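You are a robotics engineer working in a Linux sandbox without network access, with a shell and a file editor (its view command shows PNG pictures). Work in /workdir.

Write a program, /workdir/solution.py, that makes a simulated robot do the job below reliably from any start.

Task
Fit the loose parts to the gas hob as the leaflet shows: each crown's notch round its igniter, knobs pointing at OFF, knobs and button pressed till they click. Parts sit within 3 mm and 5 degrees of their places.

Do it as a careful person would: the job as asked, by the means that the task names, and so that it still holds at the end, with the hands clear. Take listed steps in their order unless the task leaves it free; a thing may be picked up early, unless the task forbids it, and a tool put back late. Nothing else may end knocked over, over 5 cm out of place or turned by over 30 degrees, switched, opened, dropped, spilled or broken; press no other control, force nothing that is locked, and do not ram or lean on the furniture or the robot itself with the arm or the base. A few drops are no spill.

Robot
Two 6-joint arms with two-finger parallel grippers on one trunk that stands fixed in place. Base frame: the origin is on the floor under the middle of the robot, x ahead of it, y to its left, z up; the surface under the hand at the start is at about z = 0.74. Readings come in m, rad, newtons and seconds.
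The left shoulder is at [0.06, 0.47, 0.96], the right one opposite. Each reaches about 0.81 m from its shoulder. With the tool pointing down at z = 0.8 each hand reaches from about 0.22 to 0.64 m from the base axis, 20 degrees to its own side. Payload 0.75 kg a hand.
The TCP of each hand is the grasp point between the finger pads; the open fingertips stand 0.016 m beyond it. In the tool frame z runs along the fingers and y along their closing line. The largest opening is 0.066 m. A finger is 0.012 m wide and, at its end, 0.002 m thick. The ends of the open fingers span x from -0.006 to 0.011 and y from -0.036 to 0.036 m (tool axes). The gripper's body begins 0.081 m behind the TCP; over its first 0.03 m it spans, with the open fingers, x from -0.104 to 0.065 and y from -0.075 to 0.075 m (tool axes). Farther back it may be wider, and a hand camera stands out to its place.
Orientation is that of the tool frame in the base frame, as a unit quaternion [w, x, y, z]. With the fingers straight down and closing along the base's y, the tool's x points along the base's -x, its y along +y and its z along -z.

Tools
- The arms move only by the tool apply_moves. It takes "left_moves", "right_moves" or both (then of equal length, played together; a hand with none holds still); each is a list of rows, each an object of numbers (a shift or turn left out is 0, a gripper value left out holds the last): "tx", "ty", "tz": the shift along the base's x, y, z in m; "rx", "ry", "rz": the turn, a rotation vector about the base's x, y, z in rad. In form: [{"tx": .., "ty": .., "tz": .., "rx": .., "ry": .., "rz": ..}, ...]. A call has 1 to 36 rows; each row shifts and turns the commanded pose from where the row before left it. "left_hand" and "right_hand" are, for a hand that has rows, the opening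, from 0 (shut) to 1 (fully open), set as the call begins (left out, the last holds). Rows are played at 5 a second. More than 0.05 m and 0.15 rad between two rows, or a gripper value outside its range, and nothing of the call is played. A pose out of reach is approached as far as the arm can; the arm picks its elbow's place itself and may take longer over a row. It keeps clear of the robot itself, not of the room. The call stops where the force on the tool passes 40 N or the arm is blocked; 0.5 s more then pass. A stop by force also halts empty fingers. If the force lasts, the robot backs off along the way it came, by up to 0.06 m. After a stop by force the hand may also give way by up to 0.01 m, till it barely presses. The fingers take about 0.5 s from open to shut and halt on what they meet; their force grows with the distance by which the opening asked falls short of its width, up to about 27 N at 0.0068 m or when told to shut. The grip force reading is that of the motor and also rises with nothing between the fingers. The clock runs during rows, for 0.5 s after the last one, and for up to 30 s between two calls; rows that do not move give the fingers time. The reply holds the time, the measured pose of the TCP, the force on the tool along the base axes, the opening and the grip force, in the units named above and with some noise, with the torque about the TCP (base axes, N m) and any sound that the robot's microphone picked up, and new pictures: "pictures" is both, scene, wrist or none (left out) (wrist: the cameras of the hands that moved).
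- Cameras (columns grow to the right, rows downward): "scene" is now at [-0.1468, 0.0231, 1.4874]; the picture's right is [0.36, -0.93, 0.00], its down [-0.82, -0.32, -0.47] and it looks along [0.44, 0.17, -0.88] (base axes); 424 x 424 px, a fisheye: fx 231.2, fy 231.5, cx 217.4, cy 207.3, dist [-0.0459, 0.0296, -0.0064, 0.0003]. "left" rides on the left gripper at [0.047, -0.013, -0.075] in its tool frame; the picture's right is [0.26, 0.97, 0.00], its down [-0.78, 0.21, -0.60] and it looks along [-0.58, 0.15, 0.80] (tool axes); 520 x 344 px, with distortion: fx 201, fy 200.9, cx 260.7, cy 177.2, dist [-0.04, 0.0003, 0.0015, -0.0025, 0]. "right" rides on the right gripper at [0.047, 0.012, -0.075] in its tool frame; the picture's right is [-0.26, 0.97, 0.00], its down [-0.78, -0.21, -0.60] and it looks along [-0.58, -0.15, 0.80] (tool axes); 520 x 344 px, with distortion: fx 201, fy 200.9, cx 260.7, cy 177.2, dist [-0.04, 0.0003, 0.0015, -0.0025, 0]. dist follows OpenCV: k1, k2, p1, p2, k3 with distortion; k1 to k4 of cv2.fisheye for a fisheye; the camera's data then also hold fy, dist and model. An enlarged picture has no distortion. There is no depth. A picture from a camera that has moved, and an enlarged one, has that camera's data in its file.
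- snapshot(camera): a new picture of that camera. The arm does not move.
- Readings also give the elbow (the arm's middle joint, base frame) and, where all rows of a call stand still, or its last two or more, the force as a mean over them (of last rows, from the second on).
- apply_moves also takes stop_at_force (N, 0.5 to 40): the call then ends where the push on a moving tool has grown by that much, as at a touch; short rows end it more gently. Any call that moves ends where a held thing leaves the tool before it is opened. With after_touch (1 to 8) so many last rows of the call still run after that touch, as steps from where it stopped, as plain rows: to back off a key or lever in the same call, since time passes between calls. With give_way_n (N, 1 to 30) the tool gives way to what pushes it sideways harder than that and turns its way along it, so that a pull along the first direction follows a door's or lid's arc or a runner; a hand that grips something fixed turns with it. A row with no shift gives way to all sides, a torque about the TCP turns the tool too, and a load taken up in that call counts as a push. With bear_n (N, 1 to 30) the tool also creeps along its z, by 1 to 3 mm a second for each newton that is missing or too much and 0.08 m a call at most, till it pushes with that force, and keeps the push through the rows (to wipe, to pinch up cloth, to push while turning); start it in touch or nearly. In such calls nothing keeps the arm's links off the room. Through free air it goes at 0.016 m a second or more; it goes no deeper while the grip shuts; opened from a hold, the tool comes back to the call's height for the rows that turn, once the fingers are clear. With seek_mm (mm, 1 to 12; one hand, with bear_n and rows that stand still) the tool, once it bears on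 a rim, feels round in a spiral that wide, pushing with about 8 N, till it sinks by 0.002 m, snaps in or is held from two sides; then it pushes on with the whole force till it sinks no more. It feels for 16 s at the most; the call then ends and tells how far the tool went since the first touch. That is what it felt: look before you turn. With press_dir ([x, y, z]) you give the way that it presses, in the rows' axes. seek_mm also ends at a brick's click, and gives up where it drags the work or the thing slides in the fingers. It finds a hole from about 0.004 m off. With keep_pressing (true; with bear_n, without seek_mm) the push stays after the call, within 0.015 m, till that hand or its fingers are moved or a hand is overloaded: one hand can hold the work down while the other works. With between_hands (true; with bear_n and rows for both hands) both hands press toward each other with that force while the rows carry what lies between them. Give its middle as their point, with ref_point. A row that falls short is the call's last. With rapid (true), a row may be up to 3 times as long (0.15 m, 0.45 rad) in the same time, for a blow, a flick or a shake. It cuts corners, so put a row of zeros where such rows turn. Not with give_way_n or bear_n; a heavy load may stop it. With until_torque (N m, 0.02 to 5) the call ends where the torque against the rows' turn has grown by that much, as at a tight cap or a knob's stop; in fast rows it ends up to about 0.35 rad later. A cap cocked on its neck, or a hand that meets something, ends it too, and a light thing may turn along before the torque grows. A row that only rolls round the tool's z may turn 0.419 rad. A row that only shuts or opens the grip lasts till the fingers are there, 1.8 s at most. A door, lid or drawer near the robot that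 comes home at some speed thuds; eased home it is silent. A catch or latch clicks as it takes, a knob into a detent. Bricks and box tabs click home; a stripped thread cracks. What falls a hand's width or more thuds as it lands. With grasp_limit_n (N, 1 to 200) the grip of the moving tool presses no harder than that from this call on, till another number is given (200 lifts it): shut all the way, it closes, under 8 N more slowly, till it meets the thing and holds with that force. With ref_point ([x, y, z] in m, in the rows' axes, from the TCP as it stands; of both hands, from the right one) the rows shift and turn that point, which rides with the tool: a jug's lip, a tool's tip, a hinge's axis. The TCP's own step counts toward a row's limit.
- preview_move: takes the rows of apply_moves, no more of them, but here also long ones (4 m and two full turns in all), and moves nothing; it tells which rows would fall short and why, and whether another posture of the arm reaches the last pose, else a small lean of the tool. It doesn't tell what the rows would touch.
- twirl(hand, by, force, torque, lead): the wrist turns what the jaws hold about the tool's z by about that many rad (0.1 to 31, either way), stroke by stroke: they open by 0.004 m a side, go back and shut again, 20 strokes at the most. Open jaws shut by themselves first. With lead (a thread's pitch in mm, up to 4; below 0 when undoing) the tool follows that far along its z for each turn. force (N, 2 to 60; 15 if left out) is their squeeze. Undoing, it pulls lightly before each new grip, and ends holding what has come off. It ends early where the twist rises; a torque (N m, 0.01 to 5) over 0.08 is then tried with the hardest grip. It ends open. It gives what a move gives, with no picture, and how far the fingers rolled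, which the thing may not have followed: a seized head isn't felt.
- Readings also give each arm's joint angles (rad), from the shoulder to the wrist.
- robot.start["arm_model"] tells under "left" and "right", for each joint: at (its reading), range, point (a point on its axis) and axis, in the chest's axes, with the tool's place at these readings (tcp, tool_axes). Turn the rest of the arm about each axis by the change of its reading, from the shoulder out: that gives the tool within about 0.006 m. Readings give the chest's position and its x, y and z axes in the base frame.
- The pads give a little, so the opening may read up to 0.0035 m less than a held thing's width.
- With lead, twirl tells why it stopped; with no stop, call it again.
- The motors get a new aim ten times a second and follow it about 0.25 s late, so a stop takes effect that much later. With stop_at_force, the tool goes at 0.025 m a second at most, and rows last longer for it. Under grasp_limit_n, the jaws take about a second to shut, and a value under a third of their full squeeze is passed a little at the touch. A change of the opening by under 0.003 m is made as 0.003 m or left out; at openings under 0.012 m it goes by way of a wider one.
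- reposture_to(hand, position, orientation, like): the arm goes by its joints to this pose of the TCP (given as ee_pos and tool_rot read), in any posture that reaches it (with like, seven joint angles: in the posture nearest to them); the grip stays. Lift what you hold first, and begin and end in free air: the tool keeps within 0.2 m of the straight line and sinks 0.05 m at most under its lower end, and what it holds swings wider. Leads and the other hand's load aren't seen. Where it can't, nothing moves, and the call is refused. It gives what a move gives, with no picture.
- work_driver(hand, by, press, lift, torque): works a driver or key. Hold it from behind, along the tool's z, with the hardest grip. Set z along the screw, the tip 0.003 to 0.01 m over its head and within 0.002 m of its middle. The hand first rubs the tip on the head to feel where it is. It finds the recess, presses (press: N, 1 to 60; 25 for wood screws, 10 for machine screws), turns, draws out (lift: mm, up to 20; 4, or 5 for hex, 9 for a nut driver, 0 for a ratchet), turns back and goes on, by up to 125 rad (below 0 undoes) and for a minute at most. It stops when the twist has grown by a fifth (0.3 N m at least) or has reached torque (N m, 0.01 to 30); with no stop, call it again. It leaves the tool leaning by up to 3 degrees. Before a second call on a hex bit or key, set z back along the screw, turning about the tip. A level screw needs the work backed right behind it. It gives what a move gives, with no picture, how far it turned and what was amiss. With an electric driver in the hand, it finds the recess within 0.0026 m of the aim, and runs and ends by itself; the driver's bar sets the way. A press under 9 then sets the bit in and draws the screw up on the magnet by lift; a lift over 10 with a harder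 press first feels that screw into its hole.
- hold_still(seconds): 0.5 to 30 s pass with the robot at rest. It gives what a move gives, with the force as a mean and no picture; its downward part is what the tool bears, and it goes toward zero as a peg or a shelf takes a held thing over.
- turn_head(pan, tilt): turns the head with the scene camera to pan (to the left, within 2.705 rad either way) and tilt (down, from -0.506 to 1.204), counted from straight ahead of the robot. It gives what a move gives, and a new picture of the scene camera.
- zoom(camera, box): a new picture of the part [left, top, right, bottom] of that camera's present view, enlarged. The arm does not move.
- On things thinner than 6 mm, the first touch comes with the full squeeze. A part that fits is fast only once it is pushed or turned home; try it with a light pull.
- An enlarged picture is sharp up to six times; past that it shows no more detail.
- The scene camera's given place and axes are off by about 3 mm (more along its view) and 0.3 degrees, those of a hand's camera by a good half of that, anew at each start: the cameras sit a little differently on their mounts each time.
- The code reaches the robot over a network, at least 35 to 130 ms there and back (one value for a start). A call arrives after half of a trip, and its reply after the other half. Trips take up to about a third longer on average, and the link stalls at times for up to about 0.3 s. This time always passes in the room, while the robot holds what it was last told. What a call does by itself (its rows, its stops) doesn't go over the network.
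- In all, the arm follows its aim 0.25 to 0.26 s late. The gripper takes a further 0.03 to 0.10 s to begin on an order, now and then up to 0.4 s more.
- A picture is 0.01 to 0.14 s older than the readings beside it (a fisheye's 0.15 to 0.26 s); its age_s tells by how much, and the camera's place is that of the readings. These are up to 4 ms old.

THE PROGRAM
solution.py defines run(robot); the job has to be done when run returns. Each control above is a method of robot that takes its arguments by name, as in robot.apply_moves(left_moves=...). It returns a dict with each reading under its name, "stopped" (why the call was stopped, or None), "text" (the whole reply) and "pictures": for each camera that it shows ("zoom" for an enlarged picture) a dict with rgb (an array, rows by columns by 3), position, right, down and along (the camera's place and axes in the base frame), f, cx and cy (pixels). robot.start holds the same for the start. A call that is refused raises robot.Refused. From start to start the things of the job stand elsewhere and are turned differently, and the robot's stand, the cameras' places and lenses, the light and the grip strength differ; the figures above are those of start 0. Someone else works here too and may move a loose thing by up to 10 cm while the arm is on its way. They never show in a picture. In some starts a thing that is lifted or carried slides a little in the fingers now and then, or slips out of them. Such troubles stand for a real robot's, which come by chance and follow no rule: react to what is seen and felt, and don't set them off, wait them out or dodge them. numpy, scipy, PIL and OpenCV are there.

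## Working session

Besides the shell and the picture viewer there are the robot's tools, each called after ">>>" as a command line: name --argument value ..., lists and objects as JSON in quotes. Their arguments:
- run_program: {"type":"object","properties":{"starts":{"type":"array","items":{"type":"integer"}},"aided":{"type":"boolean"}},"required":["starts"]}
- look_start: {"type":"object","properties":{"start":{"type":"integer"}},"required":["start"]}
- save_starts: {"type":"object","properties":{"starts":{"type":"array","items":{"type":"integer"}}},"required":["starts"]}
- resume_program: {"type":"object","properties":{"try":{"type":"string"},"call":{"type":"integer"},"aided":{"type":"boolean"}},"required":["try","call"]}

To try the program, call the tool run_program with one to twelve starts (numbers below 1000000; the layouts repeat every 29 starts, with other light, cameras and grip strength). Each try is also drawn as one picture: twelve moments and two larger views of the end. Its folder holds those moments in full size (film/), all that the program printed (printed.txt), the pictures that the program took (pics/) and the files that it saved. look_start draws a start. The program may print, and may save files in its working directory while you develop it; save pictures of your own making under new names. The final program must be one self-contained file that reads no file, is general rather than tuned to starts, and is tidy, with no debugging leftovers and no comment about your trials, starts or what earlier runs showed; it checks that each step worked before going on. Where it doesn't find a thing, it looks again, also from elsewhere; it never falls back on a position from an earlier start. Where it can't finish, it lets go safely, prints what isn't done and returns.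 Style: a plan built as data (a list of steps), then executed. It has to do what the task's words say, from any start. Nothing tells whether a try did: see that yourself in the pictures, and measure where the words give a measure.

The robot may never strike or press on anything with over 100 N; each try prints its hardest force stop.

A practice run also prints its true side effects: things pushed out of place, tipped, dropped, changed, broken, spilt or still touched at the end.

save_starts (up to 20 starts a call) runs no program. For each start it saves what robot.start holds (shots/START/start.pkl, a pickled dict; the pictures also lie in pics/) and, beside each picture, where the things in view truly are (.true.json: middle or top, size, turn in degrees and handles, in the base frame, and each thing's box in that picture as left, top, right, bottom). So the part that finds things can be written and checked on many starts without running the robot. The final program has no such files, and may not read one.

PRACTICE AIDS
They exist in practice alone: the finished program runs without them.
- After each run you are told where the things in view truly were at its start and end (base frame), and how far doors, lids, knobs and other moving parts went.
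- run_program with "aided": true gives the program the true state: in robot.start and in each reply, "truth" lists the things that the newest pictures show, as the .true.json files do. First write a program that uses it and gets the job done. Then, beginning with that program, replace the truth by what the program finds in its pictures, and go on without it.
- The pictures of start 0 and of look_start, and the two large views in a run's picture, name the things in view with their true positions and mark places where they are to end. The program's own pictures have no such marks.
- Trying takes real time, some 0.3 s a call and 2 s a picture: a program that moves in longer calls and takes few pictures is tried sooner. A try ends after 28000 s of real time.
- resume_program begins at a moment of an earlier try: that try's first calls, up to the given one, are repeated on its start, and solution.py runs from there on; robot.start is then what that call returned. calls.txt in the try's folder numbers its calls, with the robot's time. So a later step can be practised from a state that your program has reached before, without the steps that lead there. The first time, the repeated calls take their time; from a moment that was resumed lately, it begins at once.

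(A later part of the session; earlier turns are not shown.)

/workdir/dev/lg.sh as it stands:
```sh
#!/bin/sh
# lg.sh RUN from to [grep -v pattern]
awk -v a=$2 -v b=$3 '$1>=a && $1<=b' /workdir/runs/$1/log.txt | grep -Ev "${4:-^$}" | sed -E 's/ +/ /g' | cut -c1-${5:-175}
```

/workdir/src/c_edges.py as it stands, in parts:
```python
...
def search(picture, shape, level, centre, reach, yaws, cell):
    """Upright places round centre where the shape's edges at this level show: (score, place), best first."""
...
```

View /workdir/runs/018_start20/film.png

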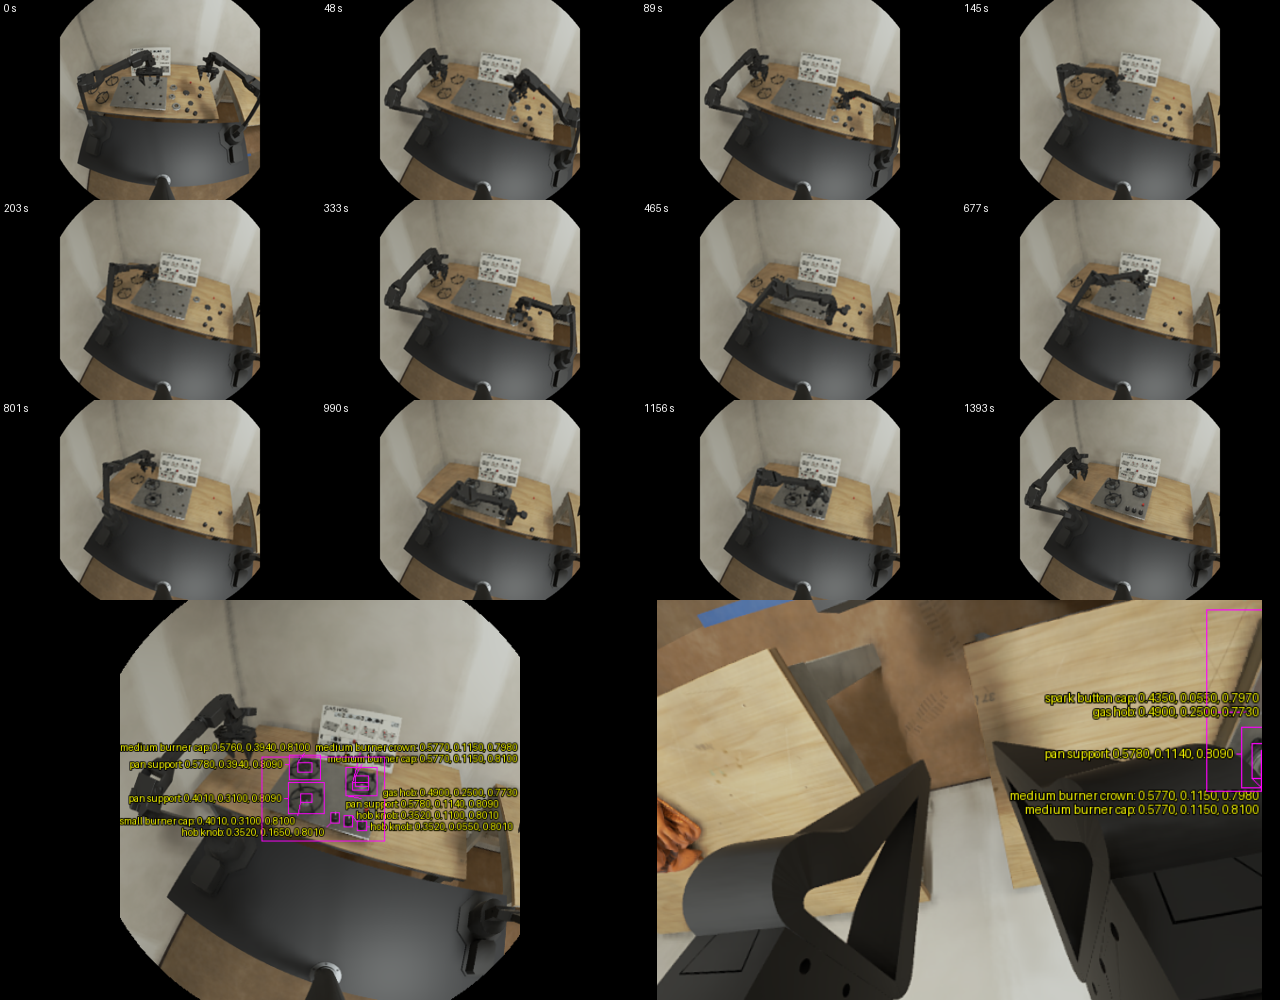

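```bash
cd /workdir && sh dev/lg.sh 018_start21 555 600 "steer" 200; echo; sh dev/lg.sh 018_start15 918 926 "zzz" 200; echo; sh dev/lg.sh 018_start20 884 892 "zzz" 200; echo;  sh dev/lg.sh 018_start21 982 990 "zzz" 200
```

```text
 557 fit 557 pan support m0.74 n125 [-0.0 0.2 -0.2 0.5 0.5 0.2] mark 0.28
 558 fit 558 hob m0.78 n89 [-0.4 0.1 0.0 0.0 -0.0 -0.1] 
 558 HELD pan support slid [0.2 0.1 0.2 -0.0 0.7 -0.2] at [86.3 144.3 811.5] yaw -134.5 tilt 0.8 TRUE [87.0 143.0 812.0] yaw -135 tilt 1 ERR [-0.7 1.3 -0.5] 0.5
 558 INSERTED rear left pan support True [-2.0 -0.8 0.5 -0.1 0.8 0.5]
 559 line [-0.2 0.2 -0.3 0.0 -0.0 0.0] F [-2. 0. 1.] n 1
 560 grip 18.0 -> 17.5 [-0.0 -0.1 0.0 -0.0 0.0 0.1]
 561 line [0.4 -0.8 0.3 -0.3 0.2 0.0] F [ 1. 1. -7.] n 1
 562 cross left [0.516 0.508 0.959] miss [5.4 1.8 0.8 1.4 0.4 -0.0]
 563 fit 563 pan support m0.65 n291 [1.3 0.7 -0.3 0.2 -0.8 -0.5] mark 0.51
 563 fit 563 pan support m0.65 n291 [-0.7 -0.1 0.2 0.1 -0.0 -0.5] mark 0.51
 564 fit 564 hob m0.75 n64 [0.1 0.4 0.3 0.1 -0.0 -0.1] 
 564 MEASURE pan support True True at [86.9 144.6 811.2] yaw -134.9 tilt 0.1 TRUE [88.0 145.0 809.0] yaw -135 tilt 0 ERR [-1.1 -0.4 2.2] 0.1
 564 CHECK rear left pan support ok [-1.0 0.5 0.2 0.1 0.1] [88.0 145.0 809.0] yaw -135 tilt 0 ERR [-1.1 -0.4 2.2] 0.1
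 564 END rear left pan support True 948s
 564 STEP rear right pan support
 564 LEG left pan support from [167.5 561.7 -45.5 0.0 0.0 5.0] to [88.0 -135.0 2.5 0.0 0.0 44.9] final cost 4.5 tilt 40 q [-0.81 1.1 0.81 0.6 0.82 -1.09]
 565 cross left [0.547 0.907 0.845] miss [-4.5 -4.1 -3.7 -1.0 -0.2 0.4]
 566 fit 566 pan support m0.70 n327 [-1.8 0.2 1.8 0.3 0.0 0.0] mark 0.81
 566 MEASURE pan support True True at [165.6 561.7 763.0] yaw 5.1 tilt 0.0 TRUE [168.0 561.0 763.0] yaw 5 tilt 0 ERR [-2.4 0.7 0.0] 0.1
 568 settle True [-0.2 1.1 -2.2 0.2 0.0 0.1] F [ -8. -10. 3.] n 2
 569 fit 569 pan support m0.69 n287 [0.7 0.2 0.9 0.2 0.1 -0.0] mark 0.86
 569 MEASURE pan support True True at [166.2 561.8 763.0] yaw 5.1 tilt 0.0 TRUE [168.0 561.0 763.0] yaw 5 tilt 0 ERR [-1.8 0.8 0.0] 0.1
 570 settle True [0.6 0.6 -0.9 0.1 0.1 -0.0] F [-13. -13. 3.] n 1
 574 grip 0.0 -> 5.7 [-0.1 -0.2 -1.3 0.0 0.0 0.0]
 575 line [-1.0 -1.5 -10.9 -0.6 0.7 -0.1] F [ 9. 10. -10.] n 1
 576 STOPPED apply_moves stopped in row 13 (left hand): the force on the tool passed its limit at 40 N (the readings are from after the stop); the commanded pose is now the measured one
 577 STOPPED apply_moves stopped in row 6 (left hand): the force on the tool passed its limit at 40 N (the readings are from after the stop); the commanded pose is now the measured one
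 578 STOPPED apply_moves stopped in row 8 (left hand): the force on the tool passed its limit at 40 N (the readings are from after the stop); the commanded pose is now the measured one
 578 TROUBLE the left arm was stopped in row 8 (left hand): the force on the tool passed its limit at 40 N (the readings are from after the stop); the commanded pose is now the measured one
 579 grip 0.0 -> 5.7 [-1.2 3.1 0.0 -0.1 0.1 0.3]
 579 ACT put_aside
 580 line [-4.1 -2.3 -9.2 -0.2 0.3 -0.2] F [18. 6. -4.] n 1
 581 TEXT left hand out of reach, approached as far as the arm can: row 1 (row 1: the arm is stretched; short by 0.01 m and 0.017 rad)
 581 cross left [0.558 0.704 0.847] miss [146.5 -45.2 127.0 0.3 -1.5 0.1]
 584 settle True [-0.2 0.4 2.9 0.2 0.1 0.2] F [-10. -5. -1.] n 3
 591 line [0.1 -0.3 -0.2 -0.1 -0.0 -0.1] F [-2. -2. 0.] n 1
 592 grip 18.0 -> 17.5 [1.0 0.7 0.6 -0.0 -0.3 0.3]
 593 line [1.6 0.8 2.8 0.2 -0.3 -0.5] F [ 0. 1. -7.] n 1
 594 cross left [0.545 0.715 0.908] miss [1.7 1.8 3.5 -0.3 3.5 -0.2]
 595 fit 595 pan support m0.82 n358 [5.9 3.2 2.3 0.4 -0.1 0.0] mark 0.78
 595 MEASURE pan support True True at [139.6 362.8 763.0] yaw 19.5 tilt 0.0 TRUE [141.0 361.0 763.0] yaw 19 tilt 0 ERR [-1.4 1.8 0.0] 0.5
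 595 LEG left pan support from [139.6 362.8 -45.5 0.0 0.0 19.4] to [88.0 -135.0 2.5 0.0 0.0 -45.1] final cost 0.5 tilt 8 q [-0.43 0.79 1.26 -0.03 0.97 -0.1 ]
 596 cross left [0.55 0.702 0.856] miss [-0.6 -1.0 -12.0 -1.7 2.2 -0.3]
 597 fit 597 pan support m0.75 n233 [0.5 -1.7 1.1 0.3 0.0 -0.1] mark 0.77
 597 MEASURE pan support True True at [140.0 361.2 763.0] yaw 19.4 tilt 0.0 TRUE [141.0 361.0 763.0] yaw 19 tilt 0 ERR [-1.0 0.2 0.0] 0.4
 600 settle True [1.9 0.3 1.4 0.2 -0.5 -0.3] F [15. 7. -4.] n 3

 918 push 12 [-1.0 -0.3 -0.9 -0.1 0.4 0.2] [-0. 2. 15.]
 919 push 18 [0.1 0.5 -0.4 -0.2 0.5 0.4] [ 5. -4. 20.]
 920 push 24 [0.3 0.4 -0.2 -0.3 0.3 0.5] [ 2. -0. 25.]
 921 push 30 [-0.1 0.3 -0.5 -0.4 0.7 0.3] [ 6. -6. 29.]
 922 push 36 [0.0 0.2 -0.1 -0.4 0.3 0.3] [ 10. -10. 34.]
 923 STOPPED apply_moves stopped in row 2 (left hand): the force on the tool passed its limit at 40 N (the readings are from after the stop); the commanded pose is now the measured one
 923 TEXT heard: snap
 923 push 42 [0.5 -0.2 1.3 -0.2 -0.1 -0.0] [-1. 1. 1.]
 924 line [-1.3 0.0 -6.7 0.2 0.3 0.1] F [ 3. -1. -6.] n 1
 925 cross left [0.433 0.069 0.868] miss [1.2 -1.3 0.1 1.5 -0.3 -0.2]
 926 fit 926 spark button m0.81 n94 [0.0 0.5 -1.6 0.2 0.0 0.0] mark 0.00
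 926 fit 926 spark button m0.81 n94 [0.5 0.5 -2.2 0.0 -0.4 0.0] mark 0.00

 884 steer [-0.9 -0.1 2.0] dz -3.5 F [-3. 4. 7.]
 885 steer [-0.9 -0.6 2.9] dz -3.1 F [ 0. -2. 14.]
 886 push 12 [-2.1 1.2 -0.4 -0.1 0.7 0.4] [ 1. 0. 16.]
 887 push 18 [-0.1 0.5 0.1 -0.3 0.4 0.3] [ 5. -5. 18.]
 888 push 24 [0.0 0.3 -0.2 -0.3 0.3 0.3] [ 14. -13. 24.]
 889 STOPPED apply_moves stopped in row 4 (left hand): the force on the tool passed its limit at 40 N (the readings are from after the stop); the commanded pose is now the measured one
 889 TEXT heard: snap
 889 push 30 [0.4 1.4 -0.3 -0.1 0.2 0.0] [ 1. -0. -0.]
 890 line [-0.2 -0.1 -5.4 0.2 0.0 -0.1] F [-0. -1. -7.] n 1
 891 cross left [0.433 0.064 0.87 ] miss [-0.8 -1.9 2.5 1.1 -0.7 0.0]
 892 fit 892 spark button m0.82 n96 [-2.3 2.5 -1.6 0.7 0.5 0.0] mark 0.00
 892 fit 892 spark button m0.82 n96 [0.6 1.0 -1.9 0.1 -0.4 0.0] mark 0.00

 982 cross left [0.527 0.508 0.899] miss [1.8 -0.1 -1.6 -0.6 -0.9 0.5]
 983 fit 983 medium cap m0.78 n93 [0.3 0.2 -0.0 -0.1 0.1 0.0] mark 0.00
 983 fit 983 medium crown m0.17 n9 [-0.3 0.2 0.0 -0.0 -0.0 -0.0] 
 983 fit 983 medium crown m0.25 n16 [0.0 0.0 0.0 0.0 0.0 0.0] capped
 983 MEASURE medium crown False True at [86.8 144.5 798.4] yaw 179.9 tilt 0.1 TRUE [87.0 145.0 798.0] yaw -180 tilt 0 ERR [-0.2 -0.5 0.4] -0.1
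 984 cross left [0.524 0.513 0.898] miss [0.4 -0.2 -0.3 0.8 1.1 -0.1]
 985 fit 985 medium cap m0.90 n102 [-0.2 1.2 -0.0 0.1 0.2 0.0] mark 0.00
 985 fit 985 medium crown m0.42 n23 [-0.9 -0.5 0.5 0.0 -0.0 -0.0] 
 985 fit 985 medium crown m0.45 n27 [0.0 0.0 0.0 0.0 0.0 0.0] capped
 986 fit 986 hob m0.76 n71 [0.2 1.1 -0.1 0.0 0.1 0.1] 
 986 MEASURE medium crown True True at [87.2 144.8 799.0] yaw -174.9 tilt 0.1 TRUE [87.0 145.0 798.0] yaw -180 tilt 0 ERR [0.2 -0.2 1.0] 5.1
 986 CHECK rear left crown REMEDY [0.8 0.3 -0.6 0.1 5.1] [87.0 145.0 798.0] yaw -180 tilt 0 ERR [0.2 -0.2 1.0] 5.1
 987 cross left [0.539 0.504 0.899] miss [2.2 0.2 -5.2 -1.0 1.8 0.4]
 988 fit 988 medium cap m0.79 n98 [-0.7 -0.5 -0.3 -0.3 -0.4 -0.0] mark 0.00
 988 fit 988 medium crown m0.38 n20 [-0.7 0.6 -0.3 -0.0 -0.0 -0.0] 
 988 fit 988 medium crown m0.45 n28 [0.0 0.0 0.0 0.0 0.0 0.0] capped
 989 fit 989 hob m0.66 n71 [-1.1 0.2 -0.6 0.1 0.0 -0.1] 
 989 MEASURE medium crown True True at [87.6 144.8 798.0] yaw -179.5 tilt 0.2 TRUE [87.0 145.0 798.0] yaw -180 tilt 0 ERR [0.6 -0.2 0.0] 0.5
 989 CHECK rear left crown ok [0.3 0.2 -1.6 0.2 0.5] [87.0 145.0 798.0] yaw -180 tilt 0 ERR [0.6 -0.2 0.0] 0.5
 989 END rear left crown True 1580s
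 989 STEP rear right crown
 990 cross left [0.515 0.228 0.897] miss [-0.0 -1.4 11.3 1.1 -0.6 -0.6]
```

```bash
cd /workdir && cat > dev/chk.py <<'E'
import sys,re,glob,numpy as np,collections
D=collections.defaultdict(list)
for pre in sys.argv[1:]:
  for f in sorted(glob.glob(f'runs/{pre}*/log.txt')):
    for l in open(f):
        m=re.match(r'\s*(\d+)\s+CHECK (.*?) (ok|press|REMEDY) \[(.*?)\](.*)',l)
        if not m: continue
        v=np.array(m[4].split(),float); e=re.search(r'ERR \[(.*?)\] (\S+)',m[5])
        e=np.r_[np.array(e[1].split(),float),float(e[2])] if e else np.full(4,np.nan)
        name=m[2].split()[-1]+('' if 'crown' not in m[2] else '')+' '+m[3]
        D[name].append(np.r_[np.hypot(v[0],v[1]),v[2:],np.hypot(e[0],e[1]),e[3]])
np.set_printoptions(precision=1,suppress=True,linewidth=200)
print('name n | side z tilt yaw errside erryaw : min / median / p95 / max')
for k,v in sorted(D.items()):
    v=np.array(v); print('%-14s %3d'%(k,len(v)),np.nanmin(v,0),np.nanmedian(v,0),np.nanpercentile(v,95,0),np.nanmax(v,0))
E
python3 dev/chk.py 018
```

```text
name n | side z tilt yaw errside erryaw : min / median / p95 / max
button ok       16 [ 0.1 -1.9  0.1  0.   0.   0. ] [ 0.2 -1.6  0.3  0.   0.2  0. ] [ 0.7 -1.3  0.5  0.   0.6  0. ] [ 0.9 -1.2  0.5  0.   0.9  0. ]
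button press     8 [ 0.1 -0.7  0.2  0.   0.1  0. ] [ 0.4 -0.3  0.2  0.   0.4  0. ] [0.8 0.2 0.5 0.  0.8 0. ] [0.9 0.3 0.5 0.  0.9 0. ]
cap ok          48 [ 0.2 -1.8  0.1  0.   0.1  0. ] [ 0.8 -1.2  0.3  0.   0.5  0. ] [ 1.9 -0.6  0.4  0.   0.8  0. ] [ 2.1 -0.4  0.7  0.   0.9  0. ]
crown REMEDY     7 [ 0.2 -0.7  0.1 -6.2  0.3 -0.3] [ 0.9  0.6  0.2 -3.2  0.7 -0.2] [1.5 0.9 0.2 5.  1.1 3.6] [1.5 0.9 0.2 5.1 1.2 5.1]
crown ok        96 [ 0.2 -1.7  0.  -1.8  0.1 -1.8] [ 1.2 -0.3  0.1 -0.1  0.7  0. ] [1.8 0.9 0.5 0.6 1.2 0.4] [2.1 1.  0.7 1.1 1.5 0.6]
knob REMEDY      8 [ 0.1 -0.7  0.2 -8.   0.2 -0.5] [ 0.4 -0.4  0.2  1.1  0.3 -0.1] [ 0.6 -0.   0.5  5.1  0.6  0.1] [0.6 0.  0.6 5.1 0.6 0.1]
knob ok         48 [ 0.2 -2.2  0.  -1.   0.1 -0.6] [ 0.5 -1.5  0.2  0.5  0.4 -0.1] [ 0.8 -1.   0.4  1.8  0.7  0.6] [ 1.1 -0.7  0.6  1.8  1.   0.6]
knob press      24 [ 0.1 -1.1  0.1 -1.3  0.1 -0.5] [ 0.4 -0.2  0.2  0.1  0.4  0. ] [0.8 0.4 0.4 1.1 0.8 0.8] [0.9 0.5 0.6 1.6 0.9 1. ]
support ok      48 [ 0.3 -0.3  0.  -0.4  0.5 -0.4] [ 1.8  0.5  0.1 -0.1  1.2 -0.1] [2.4 1.  0.2 0.4 2.1 0.4] [2.7 1.5 0.3 0.4 2.5 0.4]
```

```bash
cd /workdir && ls runs/018_start21 | head; sed -n 574,584p runs/018_start21/calls.txt | cut -c1-400; grep -h -B7 "heard: snap" runs/018_start*/log.txt | grep -E "push|snap|--" | cut -c1-100 | awk '/snap/{getline n; print prev " || " n; next}{prev=$0}' | head -5; for s in 12 14 15 16 18 19 20 21; do echo "== $s"; grep -A1 "heard: snap" runs/018_start$s/log.txt | grep -v -E "heard|^--" | cut -c1-90; done
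```

```text
calls.txt
film
film.png
fits.pkl
log.txt
pics
printed.txt
solution.py
574 895.6 s apply_moves
575 896.8 s apply_moves
576 899.9 s apply_moves
577 901.8 s apply_moves
578 904.0 s apply_moves
579 905.2 s apply_moves
580 906.3 s apply_moves
581 907.3 s apply_moves
582 909.8 s apply_moves
583 910.8 s apply_moves
584 911.8 s apply_moves
 || --
 653    push 12 [-0.2 0.2 -0.1 -0.1 -0.1 0.3] [ 4. -2. 14.] || --
 747    push 18 [-0.1 0.2 -0.4 -0.1 -0.2 0.4] [ 5. -3. 20.] || --
 833    push 12 [0.1 0.6 -0.4 -0.1 0.0 0.1] [ 4. -3. 14.] || --
 598    push 12 [0.1 0.4 -0.3 0.1 -0.1 0.0] [ 3. -3. 16.] || --
== 12
 571    push 12 [-0.4 0.1 -0.8 -0.1 0.1 0.1] [ 4. -3. 15.]
 654    push 18 [-0.5 0.3 -0.8 -0.1 0.2 0.2] [ 5. -4. 20.]
 748    push 24 [-0.3 0.0 -0.4 -0.2 -0.1 0.1] [ 6. -3. 27.]
 834    push 18 [-0.6 0.1 -0.7 -0.1 0.2 0.3] [ 2. -1. 19.]
== 14
 599    push 18 [-0.1 0.1 -1.0 0.0 -0.4 -0.0] [ 2. -5. 20.]
 684    push 18 [-0.2 0.4 -0.9 -0.0 0.0 -0.0] [ 5. -6. 22.]
 770    push 12 [-0.2 -0.0 -0.9 -0.0 -0.3 -0.2] [ 2. -3. 15.]
 859    push 18 [0.1 0.1 -0.7 -0.1 -0.2 -0.1] [ 4. -6. 18.]
== 15
 647    push 18 [0.1 0.4 -0.3 -0.3 0.6 0.5] [  8. -10.  21.]
 724    push 18 [0.4 0.2 -0.7 -0.3 0.3 0.8] [ 4. -3. 22.]
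 831    push 18 [-0.2 -0.0 -0.9 -0.0 0.2 0.0] [ 6. -4. 21.]
 923    push 42 [0.5 -0.2 1.3 -0.2 -0.1 -0.0] [-1.  1.  1.]
== 16
 578    push 18 [-0.5 0.5 -0.7 0.2 0.0 0.0] [ 2. -3. 24.]
 654    steer [0.9 0.6 1.9] dz -2.8 F [-2.  5. 19.]
 730    push 18 [-0.4 0.5 -0.8 -0.2 -0.0 0.2] [ 1.  1. 25.]
 807    push 12 [-0.1 0.4 -1.3 -0.2 -0.2 -0.0] [ 3. -3. 14.]
== 18
 552    push 18 [-0.4 0.3 -0.8 0.0 -0.0 0.0] [ 1.  0. 18.]
 643    push 18 [-0.2 0.3 -0.8 -0.1 -0.2 0.5] [ 1.  2. 17.]
 732    push 18 [-0.6 0.3 -0.9 0.0 -0.0 -0.1] [ 6. -3. 21.]
 822    push 18 [-0.3 0.4 -0.9 0.0 0.1 -0.3] [ 1.  0. 25.]
== 19
 622    push 18 [1.1 0.6 -0.7 -0.3 0.4 0.7] [ 3. -0. 22.]
 735    push 12 [0.1 0.2 -1.2 -0.1 0.1 0.1] [ 2.  0. 14.]
 820    push 18 [0.1 0.4 -0.8 -0.1 0.2 0.2] [ 5. -4. 21.]
 882    push 12 [-0.4 0.8 -1.0 -0.3 0.1 0.4] [ 2. -0. 20.]
== 20
 599    push 18 [0.2 0.0 -0.3 0.0 -0.1 0.3] [ 6. -6. 18.]
 709    push 12 [-0.5 0.5 -0.7 -0.3 0.0 0.2] [-0.  1. 15.]
 822    push 18 [-0.1 0.4 -0.8 -0.2 0.1 0.4] [ 5. -3. 22.]
 889    push 30 [0.4 1.4 -0.3 -0.1 0.2 0.0] [ 1. -0. -0.]
== 21
 708    push 18 [0.1 0.5 -0.9 -0.2 0.4 0.3] [ 1. -1. 24.]
 798    push 24 [0.6 0.4 -0.5 -0.4 0.0 0.2] [ 8. -5. 29.]
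 881    push 24 [0.6 0.4 -0.7 -0.5 -0.2 0.3] [ 2. -0. 27.]
 974    push 18 [-0.2 0.7 -0.8 -0.5 0.0 0.4] [ 3. -1. 21.]
```

```bash
cd /workdir && cat src/e_arm.py src/d_gripper.py; ls runs/018_start21/film | head -20
```

```text
# ------------------------------------------------------------- kinematics

TURNING = [0, 1, 3, 4, 5, 6]


class Kinematics:
    """A six-joint arm with a spherical wrist, from the robot's own description."""

    def __init__(self, model, chest):
        self.limits = np.array(model["range"])[TURNING]
        self.axes = unit(np.array(model["axis"], float)[TURNING])
        self.points = np.array(model["point"])[TURNING] + chest
        self.tool = pose(np.array(model["tcp"]) + chest,
                         Rotation.from_matrix(np.array(model["tool_axes"]).T).as_matrix())
        self.tool, self.axes, self.points = self._chain(-np.array(model["at"])[TURNING])
        self.signs = np.sign(self.axes.sum(axis=1))
        self.shoulder = self.points[1]
        self.upper = (self.points[2] - self.shoulder)[[0, 2]]
        self.forearm = self.points[4, 2] - self.points[2, 2]
        self.hand = self.tool[2, 3] - self.points[4, 2]

    def _chain(self, joints):
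        frame, axes, points = np.eye(4), [], []
        for axis, point, rotation in zip(self.axes, self.points, turn(self.axes * joints[:, None])):
            axes.append(frame[:3, :3] @ axis)
            points.append(carry(frame, point))
            frame = frame @ pose(point - rotation @ point, rotation)
        return frame @ self.tool, np.array(axes), np.array(points)

    def forward(self, joints):
        """The tool's pose and its Jacobian."""
        tool, axes, points = self._chain(joints)
        return tool, np.c_[np.cross(axes, tool[:3, 3] - points), axes].T

    def solve(self, tools):
        """Elbow-up joints for tool poses, and how much reach is left (below 0: too far)."""
        rotations = tools[..., :3, :3] @ self.tool[:3, :3].T
        wrist = tools[..., :3, 3] - self.hand * rotations[..., 2] - self.shoulder
        waist = np.arctan2(wrist[..., 1], wrist[..., 0])
        upper, span = norm(self.upper), norm(wrist)
        cosine = (span ** 2 - upper ** 2 - self.forearm ** 2) / (2 * upper * self.forearm)
        bend = np.arccos(np.clip(cosine, -1, 1))
        slope = (np.arctan2(norm(wrist[..., :2]), wrist[..., 2])
                 - np.arctan2(self.forearm * np.sin(bend), upper + self.forearm * np.cos(bend)))
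        offset = np.arctan2(*self.upper)
        forearm = Rotation.from_euler("ZY", np.stack([waist, slope + bend], axis=-1)).as_matrix()
        m = np.swapaxes(forearm, -1, -2) @ rotations
        joints = np.stack([waist, slope - offset, bend + offset,
                           np.arctan2(m[..., 1, 2], m[..., 0, 2]),
                           np.arccos(np.clip(m[..., 2, 2], -1, 1)),
                           np.arctan2(m[..., 2, 1], -m[..., 2, 0])], axis=-1)
        return joints * self.signs, upper + self.forearm - span


# ---------------------------------------------------------------- gripper

WIDEST = 0.066
DOWN = np.diag([-1.0, 1.0, -1.0])
PAD = mm(3.5, 0, 8)       # the point between the finger pads that is put on a part's hold
TIP = mm(3.8, 0, 15.4)    # the middle of the shut fingers' end
TILTS = np.array([-30, -20, -10, 0, 8, 16, 24, 32, 40, 47]) * DEG
# Corners of one finger in the tool frame, with y counted from its tip's inner face.
TIP_FRONT = np.array([8.6, -0.1, 15.4]) * MM
TIP_BACK = np.array([-1.0, -0.1, 15.4]) * MM
TIP_OUTER = np.array([8.6, 2.3, 15.4]) * MM
SPINE = np.array([14.5, 15.0, -14.0]) * MM
HEEL = np.array([-18.6, 4.7, -34.0]) * MM
FINGER_BLOCKS = [
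    np.array([TIP_FRONT, TIP_BACK, TIP_OUTER, [-0.001, 0.0023, 0.0154], [0.021, 0.005, -0.044],
              [0.021, 0.028, -0.044], [-0.027, 0.0055, -0.054], [-0.027, 0.028, -0.054]]),
    np.array([[x, y, z] for x, z in [(20, -37), (28, -42), (31, -50), (28, -58), (-27, -54), (-27, -62)]
              for y in (5.5, 29)]) * MM,
    np.array([[x, y, z] for x in (-22, 22) for y in (3, 31) for z in (-56, -74)]) * MM,
]


def tool_rotation(yaw, tilt=0.0):
    """Fingers down, leaning by tilt toward the direction yaw and closing across it."""
    return about_z(yaw) @ about_y(-tilt) @ DOWN


def on_finger(points, side, opening):
    return (np.asarray(points) + [0, opening / 2, 0]) * [1, side, 1]


def finger_shape(opening):
    shape = Shape()
    for side in (1, -1):
        front, back, outer, spine, heel = on_finger(
            [TIP_FRONT, TIP_BACK, TIP_OUTER, SPINE, HEEL], side, opening)
        shape.line(0.9 * front + 0.1 * back, 0.1 * front + 0.9 * back, [0, -side, 1], DARK, step=MM)
        shape.line(0.95 * outer + 0.05 * spine, spine, [1, 0, 1], DARK, step=1.5 * MM)
        shape.line(0.97 * back + 0.03 * heel, heel, [0, -side, 0], DARK, step=2 * MM)
    return shape


def finger_blocks(opening):
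    return [on_finger(block, side, opening) for side in (1, -1) for block in FINGER_BLOCKS]


def hand_points(opening):
    """Points that outline the hand in the tool frame, and the grade of clearance that each needs."""
    finger = []
    for z in (15.4, 11, 6, 0, -7, -15, -24, -34, -45, -57, -68):
        back = 15.4 - z
        across = (-32, 32) if z < -40 else (-2 - 0.37 * back, 9 + 0.22 * back)
        finger.append(box(across, (0, min(2.3 + 0.43 * back, 30)), (z, z), 4)[::4])
    fingers = [on_finger(np.vstack(finger), side, opening) for side in (1, -1)]
    body = [box((-22, 22), (-75, 0), (-70, -95), 4), box((-22, 22), (0, 75), (-70, -95), 4),
            box((35, 66), (-25, 25), (-69, -91), 4), box((-115, -40), (-24, 24), (-88, -135), 4),
            box((-38, 38), (-38, 38), (-95, -230), 4)]
    points = np.vstack(fingers + body)
    return points, np.digitize(-points[:, 2], mm(5, 40))


00_0s.png
01_35s.png
02_88s.png
03_138s.png
04_238s.png
05_344s.png
06_534s.png
07_733s.png
08_907s.png
09_1061s.png
10_1305s.png
11_1486s.png
```

```bash
cd /workdir && sh dev/lg.sh 018_start15 900 928 "fit" 200; echo; sh dev/lg.sh 018_start20 870 890 "fit" 200; for s in 12 14 16 18 19 21; do grep -A1 "ACT press_home" runs/018_start$s/log.txt | grep "LEG.*button" | cut -c1-200; done
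```

```text
 900 grip 30.0 -> 29.6 [-1.1 0.9 -2.1 0.3 0.5 0.1]
 901 line [0.1 -0.8 -2.2 0.1 0.0 -0.2] F [ 2. -1. -7.] n 1
 902 cross left [0.433 0.069 0.867] miss [1.5 -1.3 0.5 1.2 -0.9 -0.1]
 904 MEASURE spark button True True at [-54.8 -194.7 797.0] yaw 75.4 tilt 0.5 TRUE [-55.0 -195.0 798.0] yaw 83 tilt 0 ERR [0.2 0.3 -1.0] 0.0
 904 CHECK spark button press [0.3 0.3 -0.2 0.5 0.0] [-55.0 -195.0 798.0] yaw 83 tilt 0 ERR [0.2 0.3 -1.0] 0.0
 904 ACT press_home
 904 LEG left spark button from [-54.7 -194.7 3.5 -0.3 -0.4 75.3] to [-54.7 -194.7 3.5 -0.3 -0.4 75.3] final cost 0.2 tilt 8 q [ 0.87 0.8 1.19 -0.07 0.99 0.07]
 905 cross left [0.431 0.06 0.874] miss [-1.2 -2.7 2.1 -0.3 1.2 -0.0]
 907 MEASURE spark button True True at [-54.7 -195.0 796.3] yaw 75.4 tilt 0.5 TRUE [-55.0 -195.0 798.0] yaw 83 tilt 0 ERR [0.3 0.0 -1.7] 0.0
 910 settle True [0.5 0.6 -0.2 0.1 0.1 0.3] F [-8. 11. 0.] n 3
 912 MEASURE spark button True True at [-54.6 -195.0 796.5] yaw 75.4 tilt 0.5 TRUE [-55.0 -195.0 798.0] yaw 83 tilt 0 ERR [0.4 -0.0 -1.5] 0.0
 913 settle True [0.4 0.2 0.7 -0.2 -0.1 0.3] F [ 1. -1. 4.] n 1
 914 grip 0.0 -> 0.0 [-1.2 0.5 -2.4 0.1 0.3 -0.4]
 915 steer [-0.7 0.7 -1.0] dz -3.5 F [-9. 10. 2.]
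 916 steer [-0.0 -0.2 2.6] dz -3.5 F [-8. 10. 7.]
 917 steer [0.4 -0.7 3.0] dz -3.0 F [-6. 6. 11.]
 918 push 12 [-1.0 -0.3 -0.9 -0.1 0.4 0.2] [-0. 2. 15.]
 919 push 18 [0.1 0.5 -0.4 -0.2 0.5 0.4] [ 5. -4. 20.]
 920 push 24 [0.3 0.4 -0.2 -0.3 0.3 0.5] [ 2. -0. 25.]
 921 push 30 [-0.1 0.3 -0.5 -0.4 0.7 0.3] [ 6. -6. 29.]
 922 push 36 [0.0 0.2 -0.1 -0.4 0.3 0.3] [ 10. -10. 34.]
 923 STOPPED apply_moves stopped in row 2 (left hand): the force on the tool passed its limit at 40 N (the readings are from after the stop); the commanded pose is now the measured one
 923 TEXT heard: snap
 923 push 42 [0.5 -0.2 1.3 -0.2 -0.1 -0.0] [-1. 1. 1.]
 924 line [-1.3 0.0 -6.7 0.2 0.3 0.1] F [ 3. -1. -6.] n 1
 925 cross left [0.433 0.069 0.868] miss [1.2 -1.3 0.1 1.5 -0.3 -0.2]
 927 MEASURE spark button True True at [-54.5 -195.0 795.3] yaw 75.3 tilt 0.5 TRUE [-55.0 -195.0 797.0] yaw 86 tilt 0 ERR [0.5 0.0 -1.7] 0.0
 927 CHECK spark button ok [0.6 0.0 -1.9 0.5 0.0] [-55.0 -195.0 797.0] yaw 86 tilt 0 ERR [0.5 0.0 -1.7] 0.0
 927 END spark button True 1510s
 927 STEP front crown
 928 cross left [0.401 0.324 0.894] miss [1.6 -5.8 14.5 -1.2 -0.7 0.2]

 870 MEASURE spark button True True at [-54.2 -194.6 796.5] yaw 45.4 tilt 0.4 TRUE [-55.0 -195.0 798.0] yaw 171 tilt 0 ERR [0.8 0.4 -1.5] 0.0
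 870 CHECK spark button press [0.8 0.4 -0.7 0.4 0.0] [-55.0 -195.0 798.0] yaw 171 tilt 0 ERR [0.8 0.4 -1.5] 0.0
 870 ACT press_home
 870 LEG left spark button from [-54.2 -194.6 3.0 -0.2 -0.3 45.3] to [-54.2 -194.6 3.0 -0.2 -0.3 45.3] final cost 0.2 tilt 8 q [ 0.85 0.8 1.18 -0.04 1.01 0.06]
 871 cross left [0.43 0.056 0.873] miss [0.3 1.8 -10.2 0.7 1.2 0.3]
 873 MEASURE spark button True True at [-54.4 -195.0 796.6] yaw 45.4 tilt 0.5 TRUE [-55.0 -195.0 798.0] yaw 171 tilt 0 ERR [0.6 0.0 -1.4] 0.0
 875 settle True [0.2 0.9 -2.8 0.1 0.2 -0.1] F [-5. 7. 2.] n 2
 877 MEASURE spark button True True at [-52.2 -196.5 796.9] yaw 45.4 tilt 1.1 TRUE [-55.0 -195.0 798.0] yaw 171 tilt 0 ERR [2.8 -1.5 -1.1] 0.0
 878 settle True [1.1 -0.9 2.0 -0.3 -0.5 0.1] F [-4. 4. 3.] n 1
 879 grip 0.0 -> 0.0 [-0.0 -0.0 -0.4 0.0 0.1 0.1]
 880 steer [0.9 -0.9 -0.3] dz 0.0 F [2. 0. 2.]
 881 steer [0.1 -0.2 -0.5] dz 0.0 F [-0. 1. 0.]
 882 steer [-1.3 1.0 0.5] dz -3.5 F [-1. 1. 3.]
 883 steer [-0.7 -0.2 0.2] dz -3.5 F [ 3. -2. 3.]
 884 steer [-0.9 -0.1 2.0] dz -3.5 F [-3. 4. 7.]
 885 steer [-0.9 -0.6 2.9] dz -3.1 F [ 0. -2. 14.]
 886 push 12 [-2.1 1.2 -0.4 -0.1 0.7 0.4] [ 1. 0. 16.]
 887 push 18 [-0.1 0.5 0.1 -0.3 0.4 0.3] [ 5. -5. 18.]
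 888 push 24 [0.0 0.3 -0.2 -0.3 0.3 0.3] [ 14. -13. 24.]
 889 STOPPED apply_moves stopped in row 4 (left hand): the force on the tool passed its limit at 40 N (the readings are from after the stop); the commanded pose is now the measured one
 889 TEXT heard: snap
 889 push 30 [0.4 1.4 -0.3 -0.1 0.2 0.0] [ 1. -0. -0.]
 890 line [-0.2 -0.1 -5.4 0.2 0.0 -0.1] F [-0. -1. -7.] n 1
 821    LEG left spark button from [-54.7 -195.4 3.2 -0.0 -0.2 0.1] to [-54.7 -195.4 3.2 -0.0 -0.2 0.1] final cost 0.0 tilt 0 q [ 0.69  0.48  1.78 -0.03  0.89 -0.09]
 842    LEG left spark button from [-55.1 -195.1 3.8 0.0 -0.2 -74.9] to [-55.1 -195.1 3.8 0.0 -0.2 -74.9] final cost 0.1 tilt 0 q [0.83 0.66 1.44 0.03 1.04 0.05]
 795    LEG left spark button from [-55.0 -194.6 4.0 0.1 -0.2 -89.8] to [-55.0 -194.6 4.0 0.1 -0.2 -89.8] final cost 0.0 tilt 0 q [0.77 0.56 1.63 0.01 0.95 0.01]
 807    LEG left spark button from [-55.2 -194.8 3.7 -0.1 -0.1 75.2] to [-55.2 -194.8 3.7 -0.1 -0.1 75.2] final cost 0.0 tilt 0 q [ 0.69  0.47  1.78 -0.01  0.89 -0.1 ]
 867    LEG left spark button from [-54.5 -195.1 3.1 -0.3 -0.3 45.6] to [-54.5 -195.1 3.1 -0.3 -0.3 45.6] final cost 0.1 tilt 0 q [ 0.86  0.68  1.41 -0.05  1.06  0.02]
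 953    LEG left spark button from [-54.6 -195.1 3.2 -0.1 -0.1 60.0] to [-54.6 -195.1 3.2 -0.1 -0.1 60.0] final cost 0.0 tilt 0 q [ 0.78  0.58  1.6  -0.05  0.98 -0.  ]
```

```bash
cd /workdir && ls runs | sed 's/_start.*//' | uniq -c | tr '\n' ' '; echo; for f in runs/01[3-9]_*/log.txt; do grep -B12 "left the tool" $f | grep -E "LEG|left the tool|grip 0" | tail -3 | cut -c1-150 | sed "s|^|$(basename $(dirname $f)) |"; done
```

```text
      1 002       1 004       1 005       1 006       5 007       1 008       3 009       2 010       1 011       3 012       1 013       1 014       3 015       6 016       8 017       8 018 
015_start9  915    grip 0.0 -> 60.2 [1.1 0.2 -0.4 0.3 -0.1 0.0]
015_start9  917    STOPPED apply_moves stopped in row 22 (left hand): the held thing left the tool; the commanded pose is now the measured one
015_start9  917    TROUBLE the left arm was stopped: stopped in row 22 (left hand): the held thing left the tool; the commanded pose is now the measured one
016_start7  141    grip 0.0 -> 55.0 [-0.2 -0.0 -0.1 -0.0 0.0 -0.0]
016_start7  143    STOPPED apply_moves stopped in row 14 (left hand): the held thing left the tool; the commanded pose is now the measured one
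016_start7  143    TROUBLE the left arm was stopped: stopped in row 14 (left hand): the held thing left the tool; the commanded pose is now the measured one
017_start10  288   grip 0.0 -> 60.1 [-0.1 -0.1 -0.3 0.0 0.0 0.0]
017_start10  290    STOPPED apply_moves stopped in row 6 (right hand): the held thing left the tool; the commanded pose is now the measured one
017_start4 1953   grip 0.0 -> 36.0 [-1.2 -0.6 -0.6 0.1 0.1 -0.0]
017_start4 1956    STOPPED apply_moves stopped in row 5 (left hand): the held thing left the tool; the commanded pose is now the measured one
017_start6  387   grip 0.0 -> 5.6 [0.1 0.4 -0.3 0.1 -0.1 -0.1]
017_start6  388    STOPPED apply_moves stopped in row 2 (left hand): the held thing left the tool; the commanded pose is now the measured one
017_start6  389    STOPPED apply_moves stopped in row 1 (left hand): the held thing left the tool; the commanded pose is now the measured one
018_start16   48   grip 0.0 -> 42.8 [0.2 -1.0 -1.6 -0.2 -0.1 0.1]
018_start16   50    STOPPED apply_moves stopped in row 1 (right hand): the held thing left the tool; the commanded pose is now the measured one
```

```bash
cd /workdir && sh dev/lg.sh 018_start20 875 878 "zzz" 200; cat dev/vf.py | head -40; python3 dev/vf.py 018_start20 876:0 876:1 877
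```

```text
 875 settle True [0.2 0.9 -2.8 0.1 0.2 -0.1] F [-5. 7. 2.] n 2
 876 fit 876 spark button m0.83 n97 [1.9 -1.4 0.1 -0.2 -0.5 -0.0] mark 0.00
 876 fit 876 spark button m0.83 n97 [2.6 -1.4 -0.5 -0.5 -0.8 -0.0] mark 0.00
 877 fit 877 hob m0.65 n42 [0.0 -0.1 0.1 0.1 -0.0 -0.0] 
 877 MEASURE spark button True True at [-52.2 -196.5 796.9] yaw 45.4 tilt 1.1 TRUE [-55.0 -195.0 798.0] yaw 171 tilt 0 ERR [2.8 -1.5 -1.1] 0.0
 878 settle True [1.1 -0.9 2.0 -0.3 -0.5 0.1] F [-4. 4. 3.] n 1
"""vf.py run call[:k] ... -> view/a.png with the fits drawn (green fit, red expected)"""
exec(open('/workdir/dev/lib.py').read())
def records(run):
    f=open(f'/workdir/runs/{run}/fits.pkl','rb'); L=[]
    while True:
        try: L.append(pickle.load(f))
        except Exception: return L
import functools
@functools.cache
def files_of(run):
    calls=[l.split() for l in open(f'/workdir/runs/{run}/calls.txt')]
    N=[int(c[0]) for c in calls if c[3] in('zoom','snapshot','turn_head')]
    F=sorted((f for f in glob.glob(f'/workdir/runs/{run}/pics/*.png') if not os.path.basename(f).startswith('000')),key=lambda f:int(os.path.basename(f).split('_')[0]))
    return dict(zip(N,F))
def picture_of(run,d):
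    p=Picture.__new__(Picture); p.__dict__.update(d); p._blurred={}
    p.rgb=cv2.imread(files_of(run)[d["number"]])[:,:,::-1].copy()
    p.hidden=np.unpackbits(d['hidden'])[:p.rgb.shape[0]*p.rgb.shape[1]].reshape(p.rgb.shape[:2])>0
    return p
def shape_of(r):
    if r['shape']=='hob': return HOB_SHAPE
    if r['shape']=='other':
        s=Shape(); s.rows=r['rows']; s.solids=r['solids']; return s
    return [k for k in KINDS if k.name==r['shape']][0].shape
if __name__=='__main__':
    args=sys.argv[1:]; scale=1; cols=3; L=[]; run=None; raw=False
    for a in args:
        if a[0]=='x': scale=float(a[1:]); continue
        if a[0]=='c': cols=int(a[1:]); continue
        if a=='raw': raw=not raw; continue
        if 'start' in a: run=a; R=records(run); continue
        n,_,k=a.partition(':'); M=[r for r in R if r['pics'][0]['number']==int(n)]
        if not M:
            L.append(cv2.resize(cv2.imread(files_of(run)[int(n)]),None,fx=scale,fy=scale)); continue
        items=[M[int(k)]] if k else M
        p=picture_of(run,items[0]['pics'][0])
        L.append(draw(p,[] if raw else [(shape_of(r),r['place'],(0,255,0)) for r in items],scale,'%s %s m%.2f %s'%(n,items[-1]['shape'],items[-1]['matched'],items[-1]['note'])))
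    grid(L,min(cols,len(L)))
```

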